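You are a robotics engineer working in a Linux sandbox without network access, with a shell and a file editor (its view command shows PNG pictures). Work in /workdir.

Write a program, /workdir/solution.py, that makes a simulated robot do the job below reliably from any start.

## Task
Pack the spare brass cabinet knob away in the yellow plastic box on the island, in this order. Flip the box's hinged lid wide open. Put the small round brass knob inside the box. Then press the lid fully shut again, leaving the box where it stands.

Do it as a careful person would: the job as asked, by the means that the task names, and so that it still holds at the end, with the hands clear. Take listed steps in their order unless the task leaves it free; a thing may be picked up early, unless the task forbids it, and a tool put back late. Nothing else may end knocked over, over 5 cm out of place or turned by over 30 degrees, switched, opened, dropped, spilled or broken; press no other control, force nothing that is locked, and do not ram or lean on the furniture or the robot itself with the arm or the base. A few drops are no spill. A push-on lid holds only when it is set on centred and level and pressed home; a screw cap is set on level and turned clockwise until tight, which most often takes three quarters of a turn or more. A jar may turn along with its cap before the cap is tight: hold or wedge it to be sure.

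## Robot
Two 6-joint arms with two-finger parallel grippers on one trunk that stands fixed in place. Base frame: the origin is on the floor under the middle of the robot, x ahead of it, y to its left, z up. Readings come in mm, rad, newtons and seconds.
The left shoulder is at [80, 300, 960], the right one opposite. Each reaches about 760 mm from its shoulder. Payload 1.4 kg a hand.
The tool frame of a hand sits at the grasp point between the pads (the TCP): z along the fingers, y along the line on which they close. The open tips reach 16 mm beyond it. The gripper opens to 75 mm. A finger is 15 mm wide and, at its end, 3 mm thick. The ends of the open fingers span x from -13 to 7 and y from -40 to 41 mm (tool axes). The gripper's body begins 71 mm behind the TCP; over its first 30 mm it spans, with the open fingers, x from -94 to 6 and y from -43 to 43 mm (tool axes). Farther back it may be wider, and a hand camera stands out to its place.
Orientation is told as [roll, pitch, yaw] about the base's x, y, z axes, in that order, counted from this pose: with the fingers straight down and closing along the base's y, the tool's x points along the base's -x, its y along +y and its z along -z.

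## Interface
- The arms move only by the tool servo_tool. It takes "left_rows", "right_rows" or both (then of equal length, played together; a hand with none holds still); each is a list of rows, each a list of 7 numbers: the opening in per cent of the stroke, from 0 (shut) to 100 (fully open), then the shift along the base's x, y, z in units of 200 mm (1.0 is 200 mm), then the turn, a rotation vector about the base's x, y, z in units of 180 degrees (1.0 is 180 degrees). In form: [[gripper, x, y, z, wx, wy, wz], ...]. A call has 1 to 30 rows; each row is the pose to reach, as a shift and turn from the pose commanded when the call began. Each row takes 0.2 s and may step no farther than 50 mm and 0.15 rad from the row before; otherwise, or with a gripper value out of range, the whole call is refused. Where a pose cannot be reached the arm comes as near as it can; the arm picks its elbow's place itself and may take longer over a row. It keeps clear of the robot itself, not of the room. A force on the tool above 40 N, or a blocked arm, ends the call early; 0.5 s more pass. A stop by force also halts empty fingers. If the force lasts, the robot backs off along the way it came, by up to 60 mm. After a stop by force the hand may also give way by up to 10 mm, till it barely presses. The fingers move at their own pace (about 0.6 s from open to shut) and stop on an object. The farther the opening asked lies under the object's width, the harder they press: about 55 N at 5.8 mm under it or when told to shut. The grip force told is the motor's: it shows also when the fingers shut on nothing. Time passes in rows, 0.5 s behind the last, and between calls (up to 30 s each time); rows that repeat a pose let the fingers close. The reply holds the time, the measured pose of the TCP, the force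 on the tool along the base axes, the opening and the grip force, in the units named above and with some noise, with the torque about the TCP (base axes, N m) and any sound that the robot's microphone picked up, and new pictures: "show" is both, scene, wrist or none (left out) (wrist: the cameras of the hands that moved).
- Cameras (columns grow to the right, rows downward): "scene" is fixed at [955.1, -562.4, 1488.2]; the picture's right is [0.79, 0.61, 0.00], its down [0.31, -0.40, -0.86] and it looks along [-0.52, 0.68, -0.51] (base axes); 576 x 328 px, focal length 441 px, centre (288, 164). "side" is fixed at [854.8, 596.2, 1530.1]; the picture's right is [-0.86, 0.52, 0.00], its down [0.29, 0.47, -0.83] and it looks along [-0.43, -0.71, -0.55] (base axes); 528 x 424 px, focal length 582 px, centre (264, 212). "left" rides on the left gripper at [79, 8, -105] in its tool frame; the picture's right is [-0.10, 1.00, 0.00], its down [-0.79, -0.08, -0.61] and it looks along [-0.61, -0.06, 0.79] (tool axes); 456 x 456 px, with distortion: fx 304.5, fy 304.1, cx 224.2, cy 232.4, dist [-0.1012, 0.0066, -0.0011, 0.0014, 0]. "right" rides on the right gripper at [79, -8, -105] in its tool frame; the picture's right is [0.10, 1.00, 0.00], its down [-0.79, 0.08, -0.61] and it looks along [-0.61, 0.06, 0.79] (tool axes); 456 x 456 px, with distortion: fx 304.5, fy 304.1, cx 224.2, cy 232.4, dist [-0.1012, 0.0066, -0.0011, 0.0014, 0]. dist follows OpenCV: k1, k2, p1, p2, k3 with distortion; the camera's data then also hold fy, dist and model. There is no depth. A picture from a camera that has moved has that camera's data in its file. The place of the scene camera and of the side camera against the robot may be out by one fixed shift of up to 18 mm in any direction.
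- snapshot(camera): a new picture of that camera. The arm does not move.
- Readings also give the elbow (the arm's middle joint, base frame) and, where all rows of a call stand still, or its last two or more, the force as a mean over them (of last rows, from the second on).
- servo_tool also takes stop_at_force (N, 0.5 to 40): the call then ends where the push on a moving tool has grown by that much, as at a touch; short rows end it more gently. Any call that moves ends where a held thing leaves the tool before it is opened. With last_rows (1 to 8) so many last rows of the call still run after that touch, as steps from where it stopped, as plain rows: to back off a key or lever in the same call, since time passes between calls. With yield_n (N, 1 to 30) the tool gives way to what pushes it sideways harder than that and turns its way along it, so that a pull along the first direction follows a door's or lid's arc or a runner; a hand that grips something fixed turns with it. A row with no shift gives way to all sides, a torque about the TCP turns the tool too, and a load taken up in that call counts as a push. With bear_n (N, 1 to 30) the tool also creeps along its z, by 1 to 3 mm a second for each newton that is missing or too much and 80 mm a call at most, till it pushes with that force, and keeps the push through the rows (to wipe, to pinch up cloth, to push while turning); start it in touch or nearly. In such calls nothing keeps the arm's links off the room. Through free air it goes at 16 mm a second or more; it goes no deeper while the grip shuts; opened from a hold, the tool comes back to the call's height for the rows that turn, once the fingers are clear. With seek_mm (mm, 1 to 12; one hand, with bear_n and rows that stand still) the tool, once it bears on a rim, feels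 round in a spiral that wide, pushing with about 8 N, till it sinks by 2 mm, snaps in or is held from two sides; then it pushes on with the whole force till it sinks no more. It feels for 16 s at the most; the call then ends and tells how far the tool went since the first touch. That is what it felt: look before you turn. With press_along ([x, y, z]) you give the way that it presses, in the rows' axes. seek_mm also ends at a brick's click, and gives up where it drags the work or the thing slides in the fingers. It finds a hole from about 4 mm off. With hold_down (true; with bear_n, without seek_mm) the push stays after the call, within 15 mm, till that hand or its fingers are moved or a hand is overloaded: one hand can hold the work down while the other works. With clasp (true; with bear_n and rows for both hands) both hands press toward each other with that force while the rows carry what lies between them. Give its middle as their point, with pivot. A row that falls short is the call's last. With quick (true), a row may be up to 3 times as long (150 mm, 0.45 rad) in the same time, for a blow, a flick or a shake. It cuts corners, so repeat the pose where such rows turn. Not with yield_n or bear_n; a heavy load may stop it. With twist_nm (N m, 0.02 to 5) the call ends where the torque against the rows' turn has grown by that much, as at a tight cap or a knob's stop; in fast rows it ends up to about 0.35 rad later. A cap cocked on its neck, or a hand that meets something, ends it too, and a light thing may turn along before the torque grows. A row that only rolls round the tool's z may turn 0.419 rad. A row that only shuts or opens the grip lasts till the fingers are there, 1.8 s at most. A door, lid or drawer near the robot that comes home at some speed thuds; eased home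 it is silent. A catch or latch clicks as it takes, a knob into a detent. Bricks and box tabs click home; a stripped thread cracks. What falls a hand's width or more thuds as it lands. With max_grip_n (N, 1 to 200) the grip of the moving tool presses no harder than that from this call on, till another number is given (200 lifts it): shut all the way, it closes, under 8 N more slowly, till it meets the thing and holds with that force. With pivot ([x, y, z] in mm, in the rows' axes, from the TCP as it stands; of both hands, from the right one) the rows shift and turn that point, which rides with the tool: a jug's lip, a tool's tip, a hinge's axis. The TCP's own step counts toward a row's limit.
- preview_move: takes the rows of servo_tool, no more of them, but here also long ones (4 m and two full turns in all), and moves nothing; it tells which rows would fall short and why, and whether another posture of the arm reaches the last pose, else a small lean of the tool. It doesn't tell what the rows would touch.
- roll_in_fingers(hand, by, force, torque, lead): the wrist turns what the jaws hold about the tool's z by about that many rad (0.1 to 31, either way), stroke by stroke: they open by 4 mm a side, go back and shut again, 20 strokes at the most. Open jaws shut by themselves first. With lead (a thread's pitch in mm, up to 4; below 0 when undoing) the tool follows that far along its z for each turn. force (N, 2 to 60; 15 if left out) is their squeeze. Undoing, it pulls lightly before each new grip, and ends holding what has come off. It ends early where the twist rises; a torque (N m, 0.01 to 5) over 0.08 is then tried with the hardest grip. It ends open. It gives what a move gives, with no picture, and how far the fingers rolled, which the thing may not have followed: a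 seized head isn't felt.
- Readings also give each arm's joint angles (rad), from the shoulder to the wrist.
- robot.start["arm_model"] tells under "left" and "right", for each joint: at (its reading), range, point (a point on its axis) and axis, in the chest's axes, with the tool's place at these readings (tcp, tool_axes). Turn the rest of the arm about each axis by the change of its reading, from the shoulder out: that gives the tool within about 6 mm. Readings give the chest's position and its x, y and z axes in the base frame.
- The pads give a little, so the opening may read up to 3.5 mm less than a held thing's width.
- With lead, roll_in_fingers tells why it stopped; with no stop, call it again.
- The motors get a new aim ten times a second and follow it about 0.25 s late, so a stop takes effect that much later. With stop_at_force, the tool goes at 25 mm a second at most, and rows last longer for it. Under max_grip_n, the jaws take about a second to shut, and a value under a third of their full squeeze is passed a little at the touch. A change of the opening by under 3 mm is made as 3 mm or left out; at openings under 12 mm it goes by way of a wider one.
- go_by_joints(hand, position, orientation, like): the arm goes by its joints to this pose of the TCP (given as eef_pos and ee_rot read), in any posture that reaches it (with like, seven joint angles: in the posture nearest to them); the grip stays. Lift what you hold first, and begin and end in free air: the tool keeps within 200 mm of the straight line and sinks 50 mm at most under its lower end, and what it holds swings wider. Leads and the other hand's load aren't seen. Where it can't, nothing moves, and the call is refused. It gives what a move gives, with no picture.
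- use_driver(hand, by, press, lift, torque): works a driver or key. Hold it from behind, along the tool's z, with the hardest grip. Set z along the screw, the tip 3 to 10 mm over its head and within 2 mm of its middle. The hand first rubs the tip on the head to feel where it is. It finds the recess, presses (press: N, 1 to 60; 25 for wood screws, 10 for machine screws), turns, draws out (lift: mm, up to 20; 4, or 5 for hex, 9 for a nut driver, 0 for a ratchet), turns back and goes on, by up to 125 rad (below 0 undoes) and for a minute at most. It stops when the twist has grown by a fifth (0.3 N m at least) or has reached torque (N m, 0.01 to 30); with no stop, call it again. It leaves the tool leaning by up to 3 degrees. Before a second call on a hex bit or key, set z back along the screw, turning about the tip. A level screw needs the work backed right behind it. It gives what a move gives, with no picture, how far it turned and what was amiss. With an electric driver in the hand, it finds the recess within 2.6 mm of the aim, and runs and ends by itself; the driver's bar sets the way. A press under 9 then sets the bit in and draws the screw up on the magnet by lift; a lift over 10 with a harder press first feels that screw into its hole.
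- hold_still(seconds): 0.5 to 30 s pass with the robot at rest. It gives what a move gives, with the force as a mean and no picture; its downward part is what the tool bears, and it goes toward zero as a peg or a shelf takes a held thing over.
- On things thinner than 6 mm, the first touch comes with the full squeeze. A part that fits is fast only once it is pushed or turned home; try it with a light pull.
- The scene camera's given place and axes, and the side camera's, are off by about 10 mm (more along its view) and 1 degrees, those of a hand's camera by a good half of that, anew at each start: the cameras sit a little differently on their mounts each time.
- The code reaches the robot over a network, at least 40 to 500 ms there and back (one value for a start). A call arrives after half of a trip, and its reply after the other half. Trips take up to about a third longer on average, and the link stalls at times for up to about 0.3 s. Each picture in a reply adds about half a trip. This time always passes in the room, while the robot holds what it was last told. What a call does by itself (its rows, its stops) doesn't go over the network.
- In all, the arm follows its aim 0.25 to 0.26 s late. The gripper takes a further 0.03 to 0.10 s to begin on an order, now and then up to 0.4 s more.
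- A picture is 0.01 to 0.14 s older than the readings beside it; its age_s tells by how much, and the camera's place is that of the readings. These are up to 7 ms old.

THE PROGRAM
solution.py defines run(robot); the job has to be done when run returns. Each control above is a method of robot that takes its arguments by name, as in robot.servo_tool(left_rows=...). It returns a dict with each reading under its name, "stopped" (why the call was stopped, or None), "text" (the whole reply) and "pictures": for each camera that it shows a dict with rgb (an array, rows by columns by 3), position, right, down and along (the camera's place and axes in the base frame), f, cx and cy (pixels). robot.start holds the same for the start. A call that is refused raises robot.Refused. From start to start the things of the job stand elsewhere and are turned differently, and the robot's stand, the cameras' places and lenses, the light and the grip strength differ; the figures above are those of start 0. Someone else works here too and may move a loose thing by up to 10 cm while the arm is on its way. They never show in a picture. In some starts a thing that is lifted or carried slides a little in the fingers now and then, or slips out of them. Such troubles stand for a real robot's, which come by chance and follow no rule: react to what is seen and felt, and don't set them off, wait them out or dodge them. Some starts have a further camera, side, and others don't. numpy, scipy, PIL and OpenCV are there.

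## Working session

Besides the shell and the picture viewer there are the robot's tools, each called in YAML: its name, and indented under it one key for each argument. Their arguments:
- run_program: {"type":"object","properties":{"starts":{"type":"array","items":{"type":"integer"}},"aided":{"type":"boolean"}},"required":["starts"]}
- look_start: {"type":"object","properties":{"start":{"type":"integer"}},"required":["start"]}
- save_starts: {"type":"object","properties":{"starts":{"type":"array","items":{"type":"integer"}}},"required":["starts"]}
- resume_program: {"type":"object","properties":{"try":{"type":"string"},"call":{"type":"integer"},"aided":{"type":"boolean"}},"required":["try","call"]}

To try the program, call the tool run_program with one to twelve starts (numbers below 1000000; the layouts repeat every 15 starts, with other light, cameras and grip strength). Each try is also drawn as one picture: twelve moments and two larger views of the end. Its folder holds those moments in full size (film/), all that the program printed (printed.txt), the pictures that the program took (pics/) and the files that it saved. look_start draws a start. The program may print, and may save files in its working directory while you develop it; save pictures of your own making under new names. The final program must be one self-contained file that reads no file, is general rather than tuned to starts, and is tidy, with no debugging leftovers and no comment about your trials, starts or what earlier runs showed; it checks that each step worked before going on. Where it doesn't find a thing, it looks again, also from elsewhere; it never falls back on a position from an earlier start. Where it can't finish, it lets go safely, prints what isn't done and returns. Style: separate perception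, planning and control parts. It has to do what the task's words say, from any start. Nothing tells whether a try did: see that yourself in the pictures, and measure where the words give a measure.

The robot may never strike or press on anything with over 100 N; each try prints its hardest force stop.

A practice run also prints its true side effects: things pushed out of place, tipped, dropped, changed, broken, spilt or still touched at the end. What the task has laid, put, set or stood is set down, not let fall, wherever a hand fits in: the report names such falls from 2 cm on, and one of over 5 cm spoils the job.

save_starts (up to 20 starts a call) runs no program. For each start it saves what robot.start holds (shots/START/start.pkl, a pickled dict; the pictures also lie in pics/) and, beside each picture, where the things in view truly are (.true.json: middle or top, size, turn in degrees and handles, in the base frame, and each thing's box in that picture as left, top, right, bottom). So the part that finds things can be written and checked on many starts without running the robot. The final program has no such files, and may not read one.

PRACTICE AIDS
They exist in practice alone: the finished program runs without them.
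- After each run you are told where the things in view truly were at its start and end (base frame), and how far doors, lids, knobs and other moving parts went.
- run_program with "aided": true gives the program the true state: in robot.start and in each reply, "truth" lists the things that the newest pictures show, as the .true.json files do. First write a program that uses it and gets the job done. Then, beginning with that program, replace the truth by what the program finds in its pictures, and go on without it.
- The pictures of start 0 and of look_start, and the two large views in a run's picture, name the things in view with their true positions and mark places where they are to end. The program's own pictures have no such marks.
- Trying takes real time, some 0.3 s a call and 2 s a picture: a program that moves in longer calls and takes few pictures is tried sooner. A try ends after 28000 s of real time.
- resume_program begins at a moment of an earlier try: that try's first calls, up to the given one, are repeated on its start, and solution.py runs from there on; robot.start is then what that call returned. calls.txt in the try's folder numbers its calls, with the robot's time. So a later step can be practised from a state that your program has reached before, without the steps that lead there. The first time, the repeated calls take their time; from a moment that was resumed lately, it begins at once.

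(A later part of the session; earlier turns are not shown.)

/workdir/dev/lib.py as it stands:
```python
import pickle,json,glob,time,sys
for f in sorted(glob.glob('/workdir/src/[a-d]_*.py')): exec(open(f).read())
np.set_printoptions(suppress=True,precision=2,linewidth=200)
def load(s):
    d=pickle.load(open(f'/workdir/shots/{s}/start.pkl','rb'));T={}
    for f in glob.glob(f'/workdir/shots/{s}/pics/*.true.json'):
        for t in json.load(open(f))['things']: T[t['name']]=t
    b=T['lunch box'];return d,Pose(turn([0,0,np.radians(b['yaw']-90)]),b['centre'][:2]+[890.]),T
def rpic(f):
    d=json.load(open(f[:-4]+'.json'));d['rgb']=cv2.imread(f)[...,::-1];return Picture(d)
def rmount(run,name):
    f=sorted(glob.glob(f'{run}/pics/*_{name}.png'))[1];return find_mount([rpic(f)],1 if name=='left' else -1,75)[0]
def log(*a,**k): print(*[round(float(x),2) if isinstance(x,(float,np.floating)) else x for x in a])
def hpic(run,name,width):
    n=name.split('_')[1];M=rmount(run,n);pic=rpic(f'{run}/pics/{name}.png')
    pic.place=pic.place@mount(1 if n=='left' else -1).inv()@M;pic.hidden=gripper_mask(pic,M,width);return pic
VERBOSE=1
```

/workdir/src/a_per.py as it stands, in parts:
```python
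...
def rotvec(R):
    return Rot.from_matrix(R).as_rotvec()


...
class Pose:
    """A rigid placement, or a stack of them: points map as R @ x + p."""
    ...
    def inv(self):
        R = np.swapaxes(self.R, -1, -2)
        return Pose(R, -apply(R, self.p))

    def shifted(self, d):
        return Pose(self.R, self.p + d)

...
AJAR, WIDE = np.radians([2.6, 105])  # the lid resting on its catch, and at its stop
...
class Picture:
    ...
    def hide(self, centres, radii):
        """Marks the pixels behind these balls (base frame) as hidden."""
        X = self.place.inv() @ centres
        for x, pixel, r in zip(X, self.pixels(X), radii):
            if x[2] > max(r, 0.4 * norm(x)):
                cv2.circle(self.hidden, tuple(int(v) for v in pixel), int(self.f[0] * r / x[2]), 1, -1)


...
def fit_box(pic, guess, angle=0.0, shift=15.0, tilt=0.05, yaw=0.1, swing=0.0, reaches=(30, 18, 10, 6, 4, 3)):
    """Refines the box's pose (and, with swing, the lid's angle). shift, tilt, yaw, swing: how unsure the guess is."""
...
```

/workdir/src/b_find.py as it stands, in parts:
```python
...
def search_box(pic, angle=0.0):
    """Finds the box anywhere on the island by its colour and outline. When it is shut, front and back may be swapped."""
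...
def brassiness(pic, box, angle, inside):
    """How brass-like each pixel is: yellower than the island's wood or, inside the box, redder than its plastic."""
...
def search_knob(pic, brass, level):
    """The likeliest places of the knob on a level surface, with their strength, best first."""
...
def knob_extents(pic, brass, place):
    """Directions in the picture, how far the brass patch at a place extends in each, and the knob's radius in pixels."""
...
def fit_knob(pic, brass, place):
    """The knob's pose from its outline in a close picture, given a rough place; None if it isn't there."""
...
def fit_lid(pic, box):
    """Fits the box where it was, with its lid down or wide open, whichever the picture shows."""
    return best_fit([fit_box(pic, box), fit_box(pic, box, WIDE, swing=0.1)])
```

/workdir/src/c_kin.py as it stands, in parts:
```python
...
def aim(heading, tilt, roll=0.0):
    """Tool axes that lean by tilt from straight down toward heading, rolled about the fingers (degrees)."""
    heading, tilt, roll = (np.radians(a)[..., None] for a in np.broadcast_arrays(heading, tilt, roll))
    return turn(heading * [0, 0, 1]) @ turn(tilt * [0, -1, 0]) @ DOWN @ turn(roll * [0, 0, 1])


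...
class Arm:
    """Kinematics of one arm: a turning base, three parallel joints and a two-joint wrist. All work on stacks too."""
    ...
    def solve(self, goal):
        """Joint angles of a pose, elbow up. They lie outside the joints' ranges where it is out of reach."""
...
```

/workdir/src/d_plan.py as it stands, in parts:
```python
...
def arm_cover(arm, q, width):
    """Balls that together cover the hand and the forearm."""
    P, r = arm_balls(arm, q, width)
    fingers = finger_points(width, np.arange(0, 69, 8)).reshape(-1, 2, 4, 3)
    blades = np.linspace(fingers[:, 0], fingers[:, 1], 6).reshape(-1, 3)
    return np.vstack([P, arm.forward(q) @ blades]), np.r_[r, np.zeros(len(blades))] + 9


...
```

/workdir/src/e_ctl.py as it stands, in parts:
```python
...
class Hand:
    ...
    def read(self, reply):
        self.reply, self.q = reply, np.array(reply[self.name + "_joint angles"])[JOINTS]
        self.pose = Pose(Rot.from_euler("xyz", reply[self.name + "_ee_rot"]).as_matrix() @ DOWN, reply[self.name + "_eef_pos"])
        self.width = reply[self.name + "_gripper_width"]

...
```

```bash
cd /workdir; cat src/d_plan.py
```

```text
FINGER = np.array([(16, -6.5, 3), (0, -22, 6), (-14, -36, 9), (-35, -60, 17), (-52, -94, 25)])  # z, back edge, thickness
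LIP_END, LIP_OUT, LIP_UNDER = 35.0, 74.3, 46.5
OPEN, TOP = 75.0, 75.0
BOARDS = 22.0  # flat things lying about are no higher than this


def finger_points(width, depths):
    """Points on the edges of both fingers at these distances from their tips, in the tool frame."""
    z = 16.0 - np.asarray(depths)
    back, thick = (np.interp(-z, -FINGER[:, 0], FINGER[:, k]) for k in (1, 2))
    return np.array([(x, s * (width / 2 + y), z[k]) for k in range(len(z))
                     for x in (6.5, back[k]) for y in (0, thick[k]) for s in (1, -1)])


def palm_balls(side):
    """The hand behind its fingers, as balls in the tool frame: centres and radii."""
    balls = [(x, y, z, 12) for x in np.linspace(-82, -6, 4) for y in (-31, 0, 31) for z in (-74,)]
    balls += [(x, y, -62, 0) for x in (-94, -44, 6) for y in (-43, 43)]
    balls += [(-44, 0, z, 32) for z in (-105, -135, -165)]
    balls += [(77, 8 * side, -115, 19)] + [(x, 8 * side, -120, 7) for x in (10, 30, 50)]
    balls = np.array(balls, float)
    return balls[:, :3], balls[:, 3]


def arm_balls(arm, q, width):
    """Forearm, hand and fingers as balls in the base frame."""
    pose, joints, _ = arm.chain(q)
    palm, radii = palm_balls(arm.side)
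    fingers = finger_points(width, [0, 25, 50, 68])
    share = np.linspace(0, 1, 7)[:, None]
    fore = joints[..., 2:3, :] * (1 - share) + joints[..., 3:4, :] * share
    centres = np.concatenate([pose @ np.vstack([fingers, palm]), fore, joints[..., 4:5, :]], -2)
    return centres, np.r_[np.zeros(len(fingers)), radii, np.full(8, 40.0)]


def arm_cover(arm, q, width):
    """Balls that together cover the hand and the forearm."""
    P, r = arm_balls(arm, q, width)
    fingers = finger_points(width, np.arange(0, 69, 8)).reshape(-1, 2, 4, 3)
    blades = np.linspace(fingers[:, 0], fingers[:, 1], 6).reshape(-1, 3)
    return np.vstack([P, arm.forward(q) @ blades]), np.r_[r, np.zeros(len(blades))] + 9


def gap_between(a, b):
    """Least distance between two sets of balls; the first may be a stack."""
    (P, r), (Q, s) = a, b
    squares = (P * P).sum(-1)[..., None] + (Q * Q).sum(-1) - 2 * P @ Q.T
    return (np.sqrt(np.maximum(squares, 0)) - r[:, None] - s).min((-1, -2))


def outside_wall(P):
    """Level distance of points (box frame) from the box's outline at the seam."""
    d = np.abs(P[..., :2]) - [HALF_DEPTH - CORNER, HALF_LENGTH - CORNER]
    return norm(np.maximum(d, 0)) + np.minimum(d.max(-1), 0) - CORNER


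def box_distance(P, angle=0.0):
    """Distance of points (box frame) from the box with its lid at an angle; a wide open box is hollow."""
    distances = []
    for Q, low, high in ((P, 0, SEAM_Z), (lid_pose(angle).inv() @ P, SEAM_Z, TOP)):
        out = outside_wall(Q) + 0.115 * np.abs(np.clip(Q[..., 2], low, high) - SEAM_Z)
        if angle > 1 and low == 0:
            out = np.abs(out + 1.5) - 1.5
        up = np.maximum(low - Q[..., 2], Q[..., 2] - high)
        distances.append(np.hypot(np.maximum(out, 0), np.maximum(up, 0)) + np.minimum(np.maximum(out, up), 0))
    return np.minimum(*distances)


def grid(*axes):
    return [a.ravel() for a in np.meshgrid(*axes)]


def about(axis, degrees):
    return turn(np.radians(degrees)[..., None] * np.asarray(axis, float))


def least_room(arm, box, *poses):
    return np.min([arm.room(arm.solve(box @ pose)) for pose in poses], 0)


class Pry:
    """A corner of the lower fingertip stands on the base's rim beside the lip; a twist raises its face under the lip."""
    LEVER, TILT, YAW = 9.5, 49.0, 9.0
    DIPS = np.array([-32.0, -24, -12, 0, 7, 14, 20])

    def __init__(self, side):
        self.side, self.tilts, self.yaws = side, self.TILT + 0 * self.DIPS, self.YAW + 0 * self.DIPS
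        self.corner = np.array([6.5, side * OPEN / 2, 16])
        self.seat = np.array([HALF_DEPTH - 1, side * (LIP_END + self.LEVER), SEAM_Z + 0.4])

    def axes(self, dip, tilt, yaw):
        return about([self.side, 0, 0], dip) @ aim(180 + self.side * yaw, tilt, -90 * self.side)

    def pose(self, dip=DIPS[-1], offset=(0, 0, 0)):
        """The tool in the box frame, its fingertip sloping down toward the lip by dip degrees."""
        R = self.axes(dip, np.interp(dip, self.DIPS, self.tilts), np.interp(dip, self.DIPS, self.yaws))
        return holding(R, self.corner, self.seat + offset)


class Backstop:
    """The jaws straddle the box's back edge: one fingertip stands behind the wall, the other presses on the top."""
    AWAY = np.array([-12.0, 0, 16])

    def __init__(self, pose, opening, wall, top, skew, note=""):
        self.pose, self.opening, self.wall, self.top, self.skew, self.note = pose, opening, wall, top, skew, note

    def load(self, push, press):
        """Force and torque about the lower fingertip, in the box frame."""
        down = np.array([0, 0, -press])
        return down + [push, push * self.skew, 0], np.cross(apply(self.pose.R, self.top - self.wall), down)


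def plan_pry(arm, box, side):
    """The pry of an arm at one end of the lip, and its rating. At each dip the fingers lie as well as they can reach."""
    pry = Pry(side)
    tilts, yaws = grid(np.arange(40.0, 69, 1.5), np.arange(4.5, 35, 1.5))
    poses = holding(pry.axes(pry.DIPS[:, None], tilts, yaws), pry.corner, pry.seat)
    room = least_room(arm, box, poses, poses.shifted([12, 0, 4]))
    cost = np.where(room > 0.03, (tilts - pry.TILT) ** 2 + (yaws - pry.YAW) ** 2 * np.where(yaws < pry.YAW, 8, 1), np.inf)
    pry.tilts, pry.yaws = tilts[cost.argmin(1)], yaws[cost.argmin(1)]
    return 0.7 - np.sqrt(cost.min(1)) @ [0.01, 0.03, 0.08, 0.05, 0.02, 0.01, 0.005], pry


def straddles(R, opening):
    """Lays jaws with these axes on the box's back edge. Gives the poses of those that fit, and both touching points."""
    each, fingers = np.arange(len(R)), finger_points(opening, np.arange(0, 49, 4)).reshape(-1, 2, 3)
    upper, lower = (np.moveaxis(fingers[:, (sign * R[:, 2, 1] < 0).astype(int)], 0, 1) for sign in (1, -1))
    U, L = (F @ np.swapaxes(R, 1, 2) for F in (upper, lower))
    on_top = U[..., 2].argmin(1)
    rise = TOP - U[each, on_top, 2]
    z = L[..., 2] + rise[:, None]
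    heights, insets = np.array(BASE_PROFILE + LID_PROFILE).T
    depth = np.where(z < TOP, L[..., 0] + HALF_DEPTH - np.interp(z, heights, insets), -999)
    on_wall = depth.argmax(1)
    poses = Pose(R, np.c_[-depth[each, on_wall], -L[each, on_wall, 1], rise])
    wall, top = lower[each, on_wall], upper[each, on_top]
    x, height = (apply(R, top) + poses.p)[:, 0], z[each, on_wall]
    fit = (x > -52) & (x < -36) & (height < 58) & (z.min(1) > BOARDS + 10)
    return poses[fit], wall[fit], top[fit]


def plan_backstop(arm, box, pry, prying_arm):
    """The best way for an arm to hold the box from behind against the pry: a rating and the backstop."""
    q = prying_arm.solve(box @ pry.pose(-5))
    other = [arm_balls(prying_arm, a, OPEN) for a in (q, q + prying_arm.give(q, box.R @ [-18, 0, -4], pry.corner))]
    toward = np.degrees(np.arctan2(*(box.p - arm.points[0])[1::-1]))
    R = box.R.T @ aim(*grid(toward + np.arange(-90, 91, 6), np.arange(35, 81, 5), np.arange(-180, 180, 10)))
    R = R[(np.abs(R[:, 2, 1]) > 0.3) & (R[:, 2, 1] * R[:, 0, 1] > 0) & (R[:, 0, 2] > -0.2)]
    palm, radii = palm_balls(arm.side)
    best = -np.inf, None
    for opening in (28.0, 36.0, 44.0, 54.0):
        laid = straddles(R, opening)
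        for skew in (0, -0.08, 0.08, -0.16, 0.16):
            poses, wall, top = laid
            poses = poses.shifted([0, pry.seat[1] - 3 * pry.side - 2 * HALF_DEPTH * skew, 0])
            body, q = poses @ palm, arm.solve(box @ poses)
            room = np.minimum(arm.room(q), arm.room(arm.solve(box @ poses.shifted(Backstop.AWAY))))
            W, T = (apply(poses.R, point) + poses.p for point in (wall, top))
            keep = ((room > 0.05) & (np.abs(T[:, 1]) < 75) & ((body[..., 2] - radii).min(1) > BOARDS + 15)
                    & ((box_distance(body) - radii).min(1) > 7))
            if not keep.any():
                continue
            poses, wall, top, q, room, W, T = (a[keep] for a in (poses, wall, top, q, room, W, T))
            force, torque = Backstop(poses, opening, wall, top, skew).load(15, 10)
            sent = q + arm.give(q, box.R @ force, wall, torque @ box.R.T)
            lead, room = norm(arm.forward(sent).p - (box @ poses).p), np.minimum(room, arm.room(sent) + 0.03)
            closing = (10 * (T[:, 0] - HINGE[0]) + 15 * np.maximum(W[:, 2] - HINGE[2], 0)) / (LIP_OUT - HINGE[0])
            gap = np.minimum(*(gap_between(arm_balls(arm, mine, opening), theirs) for mine, theirs in zip((q, sent), other)))
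            rating = (5 * np.minimum(room, 0.15) + 10 * np.minimum(room - 0.04, 0) - 0.004 * lead - 0.15 * closing - 4 * abs(skew)
                      - 0.015 * np.maximum(40 - gap, 0) - 0.02 * np.maximum(35 - arm.spare(q), 0))
            k = rating.argmax()
            note = f'room {room[k]:.2f} spare {arm.spare(q[k]):.0f} lead {lead[k]:.0f} gap {gap[k]:.0f} w {opening} skew {skew} cl {closing[k]:.1f} W {W[k]} T {T[k]} z {poses.R[k][:, 2]}'
            best = max(best, (rating[k], Backstop(poses[k], opening, wall[k], top[k], skew, note)), key=lambda pair: pair[0])
            if rating[k] > 0.1:
                break
    return best


def plan_unlatching(arms, box):
    """Ways to unlatch the lid, best first: the name of the prying arm, its pry and the other arm's backstop."""
    ways = []
    for name, other in (("left", "right"), ("right", "left")):
        for side in (1, -1):
            arm = arms[name]
            rating, pry = plan_pry(arm, box, side)
            if rating > -np.inf:
                more, backstop = plan_backstop(arms[other], box, pry, arm)
                if backstop:
                    ways.append((rating + more, name, pry, backstop))
    return sorted(ways, key=lambda way: -way[0])


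class Way:
    """Places (box frame) that a point of the tool passes while the tool keeps its axes."""

    def __init__(self, R, point, places, rating, note=""):
        self.poses, self.point, self.places, self.rating = [holding(R, point, place) for place in places], point, places, rating
        self.note = note


def all_axes(arm, box, place, headings, tilts, rolls):
    """Tool axes in the box frame, with headings counted from the arm's own direction to a place."""
    toward = np.degrees(np.arctan2(*(box @ np.asarray(place, float) - arm.points[0])[1::-1]))
    return box.R.T @ aim(*grid(toward + np.asarray(headings), tilts, rolls))


def plan_way(arm, box, R, points, places, opening, angles, liking=0.0, fingers=3.0, ground=BOARDS, load=None):
    """Picks from a stack of tool axes those with which the arm passes all places best.

    The lid stands at one of angles at each place. The fingers behind their tips keep the distance fingers from the box,
    and the hand keeps above the height ground. load is a force that the arm has to give at the last place.
    """
    points, places = np.broadcast_to(points, (len(R), 3)), np.broadcast_to(places, (len(R),) + np.shape(places)[-2:])
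    q = arm.solve(box @ holding(R[:, None], points[:, None], places))
    room = arm.room(q).min(1)
    rating = liking + 5 * np.minimum(room, 0.2) - 0.02 * np.maximum(35 - arm.spare(q).min(1), 0)
    if load is not None:
        sent = q[:, -1] + arm.give(q[:, -1], box.R @ load, points)
        rating += 10 * np.minimum(arm.room(sent), 0) - 0.005 * norm(arm.forward(sent).p - arm.forward(q[:, -1]).p)
    best = np.argsort(-np.where(room > 0.03, rating, -np.inf))[:min((room > 0.03).sum(), 1500)]
    if not len(best):
        return None
    blades, clear, low = finger_points(opening, np.arange(12, 69, 7)), np.inf, np.inf
    for k, angle in enumerate(angles):
        P, r = arm_balls(arm, q[best, k], opening)
        P, r, F = box.inv() @ P[:, 32:], r[32:], box.inv() @ arm.forward(q[best, k]) @ blades
        clear = np.minimum(clear, np.minimum((box_distance(P, angle) - r).min(1), box_distance(F, angle).min(1) + 8 - fingers))
        low = np.minimum(low, (P[..., 2] - r).min(1) - ground)
    rating = rating[best] + 0.04 * np.minimum(clear, 20) + 0.02 * np.minimum(low, 20) - 99 * ((clear < 8) | (low < 0))
    k, i = rating.argmax(), best[rating.argmax()]
    note = f'r {rating[k]:.2f} room {room[i]:.2f} spare {arm.spare(q[i]).min():.0f} clear {clear[k]:.0f} low {low[k]:.0f} tilt {np.degrees(np.arccos(-R[i][2, 2])):.0f} z {R[i][:, 2]} y {R[i][:, 1]} at {places[i][-1]}'
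    return Way(R[i], points[i], places[i], rating[k], note) if rating[k] > -50 else None


def around_hinge(degrees, radius):
    return HINGE + radius * np.array([np.cos(np.radians(degrees)), 0, np.sin(np.radians(degrees))])


def best_of(ways):
    return max(filter(None, ways), key=lambda way: way.rating, default=None)


def plan_opening(arm, box):
    """The lower fingertip comes up under the lip, slips under the rim and pushes the lid over its dead point."""
    yaw, tilt, side = grid(np.arange(-40, 41, 5), np.arange(55, 81, 5), [1, -1])
    points = np.c_[-6.5 * side * np.clip(-yaw / 10, -1, 1), side * OPEN / 2, np.full(len(yaw), 16)]
    arc = [(6, 134), (12, 130), (20, 126), (30, 122), (45, 119), (60, 116), (78, 114), (95, 113), (113, 113)]
    places = [(92, 0, 42), (70, 0, 41), (69, 0, 45), (66, 0, 51)] + [around_hinge(*a) for a in arc]
    liking = -0.015 * np.abs(yaw) - 0.03 * np.abs(tilt - 72)
    return plan_way(arm, box, aim(180 + yaw, tilt, -90 * side), points, places, OPEN, [AJAR], liking)


def plan_closing(arm, box):
    """The shut fingers reach behind the open lid and draw it forward until it tips."""
    R = all_axes(arm, box, [-120, 0, 0], np.arange(-90, 91, 12), np.arange(20, 101, 10), np.arange(-180, 180, 30))
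    angles, ways = np.radians([105, 105, 105, 92, 78, 64, 52]), []
    for gap in (8, 18, 30):
        for x, y in ((25, 0), (15, -60), (15, 60), (35, -72), (35, 72)):
            places = np.array([lid_pose(a) @ np.array([x, y, TOP + gap]) for a in angles])
            places[:2] += 10 * lid_pose(WIDE).R[:, 2]
            places = places - R[:, None, :, 2] * np.r_[45, np.zeros(6)][:, None]
            ways.append(plan_way(arm, box, R, [0, 0, 16], places, 0, angles, -0.02 * gap - 0.002 * abs(y), fingers=0))
        if best_of(ways) and best_of(ways).rating > 1:
            break
    return best_of(ways)


def plan_pressing(arm, box):
    """The shut fingers press on the lid's top, near its front."""
    R = all_axes(arm, box, [40, 0, 0], np.arange(-40, 41, 10), np.arange(0, 61, 5), np.arange(-90, 91, 30))
    corners = finger_points(0, [0])
    points = corners[(R[:, 2] @ corners.T).argmin(1)] * [1, 0, 1]
    return plan_way(arm, box, R, points, [(40, 0, TOP + 30), (40, 0, TOP)], 0, [AJAR, 0], load=[0, 0, -28])


KNOB_HOLD, KNOB_GAP, FLOOR = 12.0, 48.0, 3.0  # the fingertips' height on the knob, the opening around it, the box's floor
CARRY = 60.0  # the height of the knob's underside on its way
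FLOOR_SPOTS = np.array(grid([-25, 0, 25], [-56, -28, 0, 28, 56], [FLOOR])).T


def knob_points(R):
    """Where the middle of the knob's underside lies in the tool frame when fingers with these axes hold its foot."""
    lowest = np.where(R[:, 2, :1] > 0, [-6.5, 0, 16], [6.5, 0, 16])
    along = R[:, 2] * [1, 0, 1]
    middle = unit(np.array([-0.38, 0, -0.92]))
    foot = np.array([0, 0, 16]) + middle * ((24.5 - KNOB_HOLD + ((lowest - [0, 0, 16]) * along).sum(1)) / (along @ middle))[:, None]
    return foot - 24.5 * R[:, 2]


def level_axes(arm, box, place):
    """Tool axes whose jaws close about level."""
    R = all_axes(arm, box, place, np.arange(-80, 81, 8), np.arange(2, 61, 3), np.arange(-90, 91, 8) + 2)
    return R[(np.abs(R[:, 2, 1]) < 0.17) & (R[:, 2, 0] < 0.2)]


def plan_picking(arm, box, knob, angle):
    """The fingers come down on either side of the knob, which stands at this place of the box frame."""
    R = level_axes(arm, box, knob)
    places = knob + [0, 0, 1] * np.array([[CARRY], [30], [0]])
    liking = 1.0 * -R[:, 2, 2] - 4 * np.abs(R[:, 2, 1])
    return plan_way(arm, box, R, knob_points(R), places, KNOB_GAP, [angle] * 3, liking, fingers=5, ground=4)


def plan_placing(arm, box, picking, spots=FLOOR_SPOTS, angle=WIDE):
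    """The knob, held as it was picked, goes down onto the best of these spots of the box frame."""
    R, ways = level_axes(arm, box, spots.mean(0)), []
    lean = np.arccos(np.clip(R[:, 2] @ picking.poses[0].R[2], -1, 1))
    R, lean = R[lean < 0.8], lean[lean < 0.8]
    for spot in spots:
        places = np.array([[*spot[:2], z] for z in (CARRY, 30, spot[2])]) + np.maximum(16 * np.sin(lean) - 4, 0)[:, None, None] * [0, 0, 1]
        liking = -1.2 * lean - 4 * np.abs(R[:, 2, 1]) - 0.004 * norm((spot - spots.mean(0)) * [2, 1, 0])
        ways.append(plan_way(arm, box, R, picking.point, places, 35, [angle] * 3, liking, fingers=6, ground=7))
    return best_of(ways)


def plan_packing(arms, box, knob):
    """Which arm best takes the knob from a place into the open box: a rating, its name, and its two ways."""
    plans = [(-np.inf, None, None, None)]
    for name, arm in arms.items():
        picking = plan_picking(arm, box, knob, WIDE)
        placing = picking and plan_placing(arm, box, picking)
        if placing:
            plans.append((min(picking.rating - 1, placing.rating), name, picking, placing))
    return max(plans, key=lambda plan: plan[0])


def plan_relay(arms, box, knob, angle, edge):
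    """Like plan_packing, but the ways lead to a spot on the island from where the knob is easier to pack."""
    xs = min(edge + 70, box.p[0]) + np.array([0, 45, 90])
    spots = box.inv() @ np.array(grid(xs, box.p[1] + np.array([-260, -200, -150, 150, 200]), [box.p[2]])).T
    spots = spots[box_distance(spots[:, None] + [0, 0, 1] * np.array([[20], [110], [170]]), WIDE).min(1) > 55]
    plans = [(-np.inf, None, None, None)]
    for name, arm in arms.items():
        picking = plan_picking(arm, box, knob, angle)
        for spot in spots if picking else []:
            placing = plan_placing(arm, box, picking, spot[None], angle)
            if placing and placing.rating > plans[-1][0]:
                rating = min(placing.rating, plan_packing(arms, box, spot)[0]) - 0.001 * norm(spot - knob)
                plans = sorted(plans + [(rating, name, picking, placing)], key=lambda plan: plan[0])
    return plans[-1]


def clearance(arm, q, width, box, angle, other):
    """How far an arm keeps from the table with what lies on it, the box and the other arm."""
    P, r = arm_balls(arm, q, width)
    table = (P[..., 2] - r).min(-1) - box.p[2] - BOARDS
    return np.minimum(np.minimum(table, (box_distance(box.inv() @ P, angle) - r).min(-1)), gap_between((P, r), other) - 20)


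def plan_route(arm, first, last, width, box, angle, other, edge=-np.inf):
    """Joint angles to pass on the way between two postures, so that the arm keeps clear and the fingers beyond x = edge."""
    def raised(q, by):
        pose = arm.forward(q)
        return arm.within(arm.solve(pose.shifted(by[1] * unit((arm.points[0] - pose.p) * [1, 1, 0]) + [0, 0, by[0]])))

    def rate(route):
        path = np.vstack([np.linspace(a, b, 12) for a, b in zip(route, route[1:])])
        clear, places = clearance(arm, path, width, box, angle, other), arm.forward(path) @ np.array([0, 0, 16.0])
        travel = np.r_[0, np.cumsum(norm(np.diff(places, axis=0)))]
        wanted = np.minimum(np.minimum(clear[0] + 0.2 * travel, clear[-1] + 0.2 * (travel[-1] - travel)), 40)
        outside = max(min(edge, places[0, 0], places[-1, 0]) - places[:, 0].min(), 0)
        return min((clear - wanted).min() + 3, 0) - 0.004 * travel[-1] - 0.3 * len(route) - 0.3 * outside

    lifts = [(50, 0), (10, 80), (100, 0), (100, 80), (170, 0), (170, 70), (170, 160)]
    starts, ends = ([[]] + [[raised(q, by)] for by in lifts] for q in (first, last))
    return max(([first] + a + b + [last] for a in starts for b in ends), key=rate)[1:]


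def plan_view(arm, work, width, box, angle, other, target, steep=0.45):
    """A posture from which the hand's camera sees a point of the box frame, as like a working pose as can be."""
    q = arm.solve(work)
    change = np.stack(np.meshgrid([0], [0], [0], [0, 0.3, 0.6, 0.9], [-0.4, 0, 0.4], [-0.8, -0.4, 0, 0.4, 0.8]), -1).reshape(-1, 6)
    spots = np.stack(np.meshgrid([-0.3, 0, 0.3], [-0.45, -0.3, -0.15], [1]), -1).reshape(-1, 3)
    spots = np.vstack([unit(spots) * d for d in (210, 250, 300)])
    R = np.repeat(arm.forward(q + change).R, len(spots), 0)
    poses = holding(R, np.tile(mount(arm.side) @ spots, (len(change), 1)), box @ target)
    views = arm.solve(poses)
    keep = arm.room(views) > 0.05
    views, poses = views[keep], poses[keep]
    if not len(views):
        return None
    eye = unit(poses @ mount(arm.side).p - box @ target)
    rating = (0.1 * np.minimum(clearance(arm, views, width, box, angle, other), 35) - norm(views - q)
              - 3 * np.maximum(steep - eye[:, 2], 0) - 3 * np.maximum(eye[:, 2] - steep - 0.4, 0))
    return views[rating.argmax()]


def plan_lookout(arm, heading):
    """A high posture from which a hand's camera overlooks the island in this direction (degrees)."""
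    return arm.solve(Pose(aim(heading, 24), arm.points[0] * [1, 1, 0] + about([0, 0, 1], np.array(heading)) @ [250, 0, 1100]))
```

```bash
cd /workdir; cat src/e_ctl.py; tail -n 45 runs/048_start1/printed.txt | cut -c1-220
```

```text
class Stopped(Exception):
    """The robot ended a move early."""


def between(a, b, step, angle):
    """Poses on the straight way from a to b, without a."""
    w = rotvec(b.R @ a.R.T)
    n = int(max(1, np.ceil(norm(b.p - a.p) / step), np.ceil(norm(w) / angle)))
    return [Pose(turn(w * k / n) @ a.R, a.p + (b.p - a.p) * k / n) for k in range(1, n + 1)]


class Hand:
    """One arm. Its soft joints are sent beyond their goal by what friction and the wanted push hold them back."""

    def __init__(self, robot, name):
        self.robot, self.name, self.arm = robot, name, Arm(robot.start, name)
        self.camera, self.opening, self.rows = mount(self.arm.side), 75.0, []
        self.point, self.adrift, self.box = np.zeros(3), False, Pose(p=(0, 0, -TABLE_Z))
        self.rest = self.arm.solve(Pose(aim(12 * self.arm.side, 15), [335, 355 * self.arm.side, 1030]))
        self.read(robot.start)
        self.restart()

    def read(self, reply):
        self.reply, self.q = reply, np.array(reply[self.name + "_joint angles"])[JOINTS]
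        self.pose = Pose(Rot.from_euler("xyz", reply[self.name + "_ee_rot"]).as_matrix() @ DOWN, reply[self.name + "_eef_pos"])
        self.width = reply[self.name + "_gripper_width"]

    def restart(self):
        """Takes the arm's present place as its goal."""
        self.command, self.goal, self.lead, self.load, self.rows = self.pose, self.q, np.zeros(6), np.zeros(6), []

    def realign(self):
        """After a stop the robot's command is known only roughly; a move by the joints in free air sets it anew."""
        pose = self.arm.forward(self.goal)
        self.read(self.robot.go_by_joints(hand=self.name, position=pose.p.tolist(), like=self.reply[self.name + "_joint angles"],
                                          orientation=Rot.from_matrix(pose.R @ DOWN).as_euler("xyz").tolist()))
        self.command, self.lead, self.adrift = pose, np.zeros(6), False

    def step(self, q=None, load=None, opening=None):
        """Queues one row."""
        if q is not None and np.isfinite(q).all():
            q = self.arm.within(q)
            self.lead, self.goal = np.clip(self.lead + 6 * (q - self.goal), -FRICTION, FRICTION), q
        self.load = self.load if load is None else load
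        self.opening = self.opening if opening is None else opening
        sent = self.goal + self.lead + self.arm.give(self.goal, self.load[:3], self.point, self.load[3:])
        pose = self.arm.forward(self.arm.within(sent, 0.005))
        self.rows += [(p, self.opening) for p in between(self.rows[-1][0] if self.rows else self.command, pose, 45, 0.14)]
        return self

    def wait(self, rows, opening=None):
        for _ in range(rows):
            self.step(opening=opening)
        return self

    def line(self, pose, step=15.0):
        for between_pose in between(self.arm.forward(self.goal), pose, step, step / 150):
            self.step(self.arm.solve(between_pose))
        return self

    def swing(self, q, pace=1.0):
        """Queues a straight line in the joints that eases in and out."""
        first = self.goal
        n = int(max(norm(self.arm.forward(q).p - self.arm.forward(first).p) / 28, np.abs(q - first).max() / 0.085) / pace) + 2
        for k in range(1, n + 1):
            self.step(first + (q - first) * (1 - np.cos(np.pi * k / n)) / 2)
        return self

    def push(self, force, torque, rows):
        """Queues a steady change to this load, given in the box frame."""
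        for load in np.linspace(self.load, np.r_[self.box.R @ force, self.box.R @ torque], rows + 1)[1:]:
            self.step(load=load)
        return self

    def settle(self, within=1.0, tries=3):
        """Trims the command in free air until the arm reads its goal."""
        for _ in range(tries):
            goal = self.arm.forward(self.goal)
            if norm(goal.p - self.pose.p) < within and norm(rotvec(goal.R @ self.pose.R.T)) < 0.012:
                break
            miss, first = self.goal - self.q, self.lead
            held = self.lead + miss
            lead = np.where((np.abs(miss) > 0.0015) & (held * np.sign(miss) < 0.7 * FRICTION), 0.9 * FRICTION * np.sign(miss), held)
            for self.lead in np.linspace(first, np.clip(lead, -0.04, 0.04), 4)[1:]:
                self.step()
            play(self)

    def look(self):
        """A picture from this hand's camera, placed by the calibrated mount."""
        pic = Picture(self.robot.snapshot(camera=self.name)["pictures"][self.name])
        pic.place, pic.hidden = self.pose @ self.camera, gripper_mask(pic, self.camera, self.width)
        return pic


def play(*hands, **options):
    """Runs the queued rows of these hands together."""
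    while any(hand.rows for hand in hands):
        moving = [hand for hand in hands if hand.rows]
        n, rows = min(max(len(hand.rows) for hand in moving), 30), {}
        for hand in moving:
            part, hand.rows = (hand.rows + hand.rows[-1:] * n)[:n], hand.rows[n:]
            rows[hand.name + "_rows"] = [[float(np.clip(opening / 0.75, 0, 100)), *((pose.p - hand.command.p) / 200).tolist(),
                                          *(rotvec(pose.R @ hand.command.R.T) / np.pi).tolist()] for pose, opening in part]
            hand.command = part[-1][0]
        reply = hands[0].robot.servo_tool(**rows, **options)
        for hand in hands:
            hand.read(reply)
        if reply["stopped"]:
            for hand in hands:
                hand.rows = []
            for hand in moving:
                hand.restart()
                hand.adrift = True
            raise Stopped(reply["stopped"])
edges [np.float64(328.0), np.float64(326.0)]
== get_ready 2.2
box [ 37.1 -14.1] -0.29 -0.14 0.0
box2 [-3.9  4.2] -1.46
== find_box 8.2
  peaks [(0.33, array([ 592., -286.,  893.])), (0.14, array([ 330., -448.,  893.]))]
== ready_knob 11.1
unlatch right 1 49.0 9.0 room 0.41 spare 45 lead 106 gap 19 w 36.0 skew 0
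pinned [-2.  -0.  -1.8]  |box 0,0,0 0d knob 563,-275,903 t0 lid -0.0
  miss [ 0.7  0.  -1.9]  |box 0,0,0 0d lid -0.0
pried 17 2.15  |box 0,0,0 0d lid 2.3
plan_opening left r 2.14 room 0.39 spare 79 clear 39 low 42 tilt 70 z [-
lid 0.0 2.92  |box 0,0,0 0d lid 2.6
  lifted  |box 1,0,0 0d lid 11.1
  swung  |box 1,1,0 0d lid 105.0
lid 105.77 None  |box 1,1,0 0d lid 105.0
== open_lid 99.0
pack right r 3.02 room 0.56 spare 42 clear 280 low 56 tilt 35 z [-0
  at knob 1.95 [-1.5  0.9 19.8]  |box 1,1,0 0d lid 105.0
  at knob 1.33 [-1.8 -0.4  0.8]  |box 1,1,0 0d lid 105.0
  grip 16.4  |box 1,1,0 0d knob 563,-277,903 t0 lid 105.0
place r 1.62 room 0.50 spare 36 clear 19 low 33 tilt 44 z [-0.
  down 16.4  |box 1,1,0 0d knob 504,105,910 t16 lid 105.0
pack_knob: the knob is not where it was
  failed  |box 1,1,0 0d knob 502,102,907 t0 lid 105.0
box [-1.8 -1.5] 0.39 1.0 1.83
box2 [-3.7  4.3] -0.61
  peaks [(0.42, array([710., 116., 893.])), (0.18, array([772., -26., 893.]))]
relay -inf -inf None
pack_knob: no arm reaches the knob
  failed  |box 1,1,0 0d lid 105.0
box [ 78.6 -32.1] 91.62 -0.04 1.83
  fit l 0.61 44 [-11.2 -18.9 -24.7] [-0.2  0.7 -1.3] 105.0
box2 [ 56.9 -29. ] 90.33
relay -inf -inf None
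pack_knob: no arm reaches the knob
  failed  |box 1,1,0 0d lid 105.0
Not done: pack_knob
```

```bash
cd /workdir; cat > dev/p7.py <<'E'
exec(open('dev/lib.py').read())
run='runs/048_start1'
d,B,T=load(1)
pic=hpic(run,'085_right',35)
F=fit_box(pic,B,WIDE);print(F.support,F.count,(B.inv()@F.pose).p)
box=F.pose
brass=brassiness(pic,box,WIDE,True)
near=np.array([502,102,893.])
pk=search_knob(pic,brass,893);print(pk[:4])
for p in [pk[0][1],near] if pk else [near]:
    e=knob_extents(pic,brass,p);print(None if e is None else (len(e[0]),e[2]))
    print(fit_knob(pic,brass,p))
b=np.nan_to_num(brass,nan=0)
im=np.clip(b/1.0*255,0,255).astype(np.uint8)
c=-pic.chroma[...,1]
im2=np.clip(c/2.5*255,0,255).astype(np.uint8)
cv2.imwrite('dev/m.png',np.hstack([pic.rgb[...,::-1],cv2.cvtColor(im,cv2.COLOR_GRAY2BGR),cv2.cvtColor(im2,cv2.COLOR_GRAY2BGR)]))
E
python3 dev/p7.py
```

```text
0.9210526315789473 175 [-3.39  4.94 -3.67]
[(np.float32(0.22863299), array([532., 114., 893.])), (np.float32(0.058309227), array([442., 208., 893.]))]
(20, np.float64(25.454230597192712))
  knob fit 0.19 0.19 [507.44  99.2  892.61] 1.0 20
<__main__.Pose object at 0x7f0d01713e30>
None
None
```

View /workdir/dev/m.png

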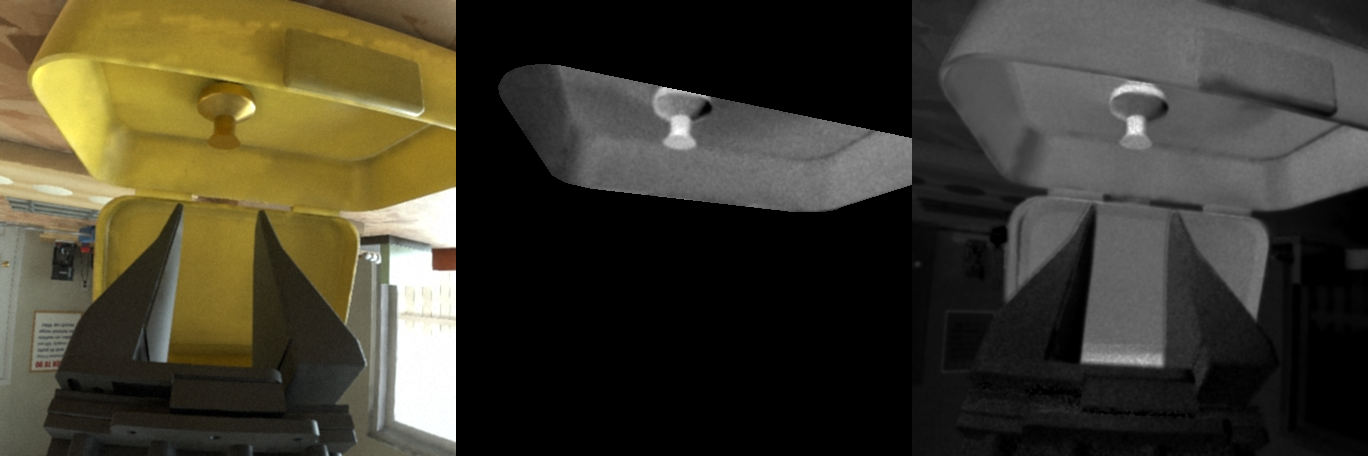

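```bash
cd /workdir; for r in runs/047_* runs/048_*; do echo $r; grep -E "tipped|press |heard|shut_lid" $r/printed.txt | cut -c1-170; done; ls runs | tail -n 8; grep -c . runs/048_start3/calls.txt; tail -n 32 runs/048_start3/calls.txt | cut -c1-160
```

```text
runs/047_start1
runs/047_start6
  tipped  |box -5,6,0 1d lid 2.6
  press 14  |box -5,6,0 1d lid 2.5
  press 20  |box -4,6,0 1d lid -0.0 heard: click
== shut_lid 228.8
runs/047_start8
  tipped  |box -1,-5,0 -1d lid 2.6
  press 14  |box -1,-5,0 -1d lid 2.5
  press 20  |box 0,-5,0 -1d knob 435,-18,907 t0 lid -0.0 heard: click
== shut_lid 207.3
runs/048_start0
  tipped  |box 1,-2,1 0d lid 2.6
  press 16  |box 1,-2,1 0d lid 2.5
  press 21  |box 0,-2,1 0d knob 595,85,907 t0 lid -0.0 heard: click
== shut_lid 260.6
runs/048_start1
runs/048_start3
  tipped  |box -2,-1,0 0d knob 465,170,907 t0 lid -0.0 heard: click
  press 16  |box -2,-1,0 0d lid -0.0
  press 21  |box -2,-1,0 0d lid -0.0
  press 26  |box -2,-1,0 0d lid -0.0
  press 31  |box -2,-1,0 0d lid -0.0
shut_lid: stopped in row 12 (left hand): the arm was blocked (hand on something outside); the commanded pose is now the measured one
  press 16  |box -1,-1,0 -1d lid -0.0
  press 21  |box -1,-1,0 -1d lid -0.0
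  press 26  |box -1,-1,0 -1d lid -0.0
  press 31  |box -1,-1,0 -1d lid -0.0
  press 36  |box -1,-1,0 -1d lid -0.0
== shut_lid 253.7
runs/048_start4
  tipped  |box -6,4,1 -3d lid 2.6
shut_lid: stopped in row 9 (left hand): the force on the tool passed its limit at 40 N (the readings are from after the stop); the commanded pose is now the measured one
  failed  |box -6,4,1 -2d lid -0.0 heard: click
  press 16  |box -6,4,1 -2d lid -0.0
  press 21  |box -6,4,1 -2d lid -0.0
  press 26  |box -6,4,1 -3d lid -0.0
  press 31  |box -6,4,1 -3d lid -0.0
shut_lid: stopped in row 10 (right hand): the arm was blocked (hand on something outside); the commanded pose is now the measured one
  press 16  |box -6,4,1 -3d lid -0.0
  press 21  |box -6,4,1 -3d lid -0.0
  press 26  |box -6,4,1 -3d lid -0.0
  press 31  |box -6,4,1 -3d lid -0.0
shut_lid: stopped in row 10 (left hand): the arm was blocked (hand on something outside); the commanded pose is now the measured one
Not done: shut_lid
046_start7
047_start1
047_start6
047_start8
048_start0
048_start1
048_start3
048_start4
102
71 157.9 s servo_tool
72 163.7 s servo_tool
73 166.4 s servo_tool
74 171.5 s servo_tool
75 174.3 s servo_tool
76 174.5 s snapshot
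77 178.1 s servo_tool
78 180.5 s servo_tool
79 184.6 s servo_tool
80 188.7 s servo_tool
81 192.8 s servo_tool
82 197.1 s servo_tool
83 200.2 s servo_tool
84 202.5 s servo_tool
85 205.4 s servo_tool
86 206.3 s go_by_joints
87 206.5 s snapshot
88 209.8 s servo_tool
89 210.0 s snapshot
90 213.4 s servo_tool
91 213.6 s snapshot
92 218.3 s servo_tool
93 220.6 s servo_tool
94 224.7 s servo_tool
95 228.8 s servo_tool
96 232.9 s servo_tool
97 237.0 s servo_tool
98 241.2 s servo_tool
99 242.7 s servo_tool
100 248.7 s servo_tool
101 248.8 s snapshot
102 253.7 s servo_tool
```

```bash
cd /workdir; ls runs/048_start1/pics | grep png | tail -n 9 | tr '\n' ' '; cat > dev/p8.py <<'E'
exec(open('dev/lib.py').read())
run='runs/048_start1'
d,B,T=load(1)
arms={n:Arm(d,n) for n in ('left','right')}
def show(tag,F):
    if not F: print(tag,None);return
    e=B.inv()@F.pose;print(tag,'%.2f'%F.support,F.count,e.p,np.degrees(rotvec(e.R)),'%.0f'%np.degrees(F.angle))
for name in ('089_scene','090_side','094_scene','095_scene','092_left','097_left'):
    if name.endswith('left'): pic=hpic(run,name,75)
    else:
        pic=rpic(f'{run}/pics/{name}.png')
        for a in arms.values(): pic.hide(*arm_cover(a,a.solve(Pose(aim(12*a.side,15),[335,355*a.side,1030])),75))
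    t=time.time()
    print(name)
    show(' lid',fit_lid(pic,B.shifted([6,-8,0])));show(' far',fit_box(pic,B.shifted([6,-8,0]),WIDE,tilt=0.015,reaches=(10,6,4,3,3)));show(' s0',search_box(pic));show(' sW',search_box(pic,WIDE));print(' t %.1f'%(time.time()-t))
E
python3 dev/p8.py
```

```text
072_right.png 078_right.png 085_right.png 089_scene.png 090_side.png 092_left.png 094_scene.png 095_scene.png 097_left.png 089_scene
 lid 0.79 57 [-24.45  19.63   3.66] [ 0.49  0.06 -1.14] 105
 far 0.79 57 [-23.38  18.31   5.21] [ 0.2   0.01 -0.95] 105
 s0 None
 sW None
 t 1.9
090_side
 lid 0.89 94 [-0.32  2.65 -0.31] [ 1.13  0.5  -0.15] 106
 far 0.89 93 [ 1.56  0.14 -4.15] [ 0.42  0.   -0.52] 105
 s0 None
 sW 0.89 93 [ 1.86 -0.25 -4.79] [ 0.38 -0.03 -0.61] 105
 t 2.1
094_scene
 lid 0.81 58 [-24.44  20.07   3.34] [ 0.39  0.17 -1.01] 105
 far 0.81 58 [-23.96  19.44   4.13] [ 0.17  0.02 -0.92] 105
 s0 None
 sW 0.62 33 [-61.79  60.48  -2.01] [ 0.14 -0.19 89.83] 105
 t 2.2
095_scene
 lid 0.81 59 [-24.42  20.24   3.07] [ 0.37  0.13 -1.09] 105
 far 0.81 58 [-23.92  19.47   3.99] [ 0.15 -0.02 -1.01] 105
 s0 None
 sW 0.58 31 [-61.97  60.9   -2.38] [ 0.17 -0.2  89.69] 105
 t 2.1
092_left
 lid 0.89 144 [  1.06  -6.48 -10.05] [-1.86 -0.87 -1.57] 105
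 far 0.89 142 [ -0.28  -5.31 -11.66] [-1.16 -0.39 -1.88] 105
 s0 None
 sW 0.89 143 [ 1.04 -6.54 -9.99] [-1.9  -0.76 -1.63] 105
 t 2.6
097_left
 lid 0.88 142 [  1.2   -6.36 -10.16] [-1.89 -0.75 -1.66] 105
 far 0.89 142 [  0.17  -5.36 -11.44] [-1.27 -0.52 -1.9 ] 105
 s0 None
 sW 0.88 142 [  1.26  -6.43 -10.07] [-1.92 -0.76 -1.66] 105
 t 2.6
```

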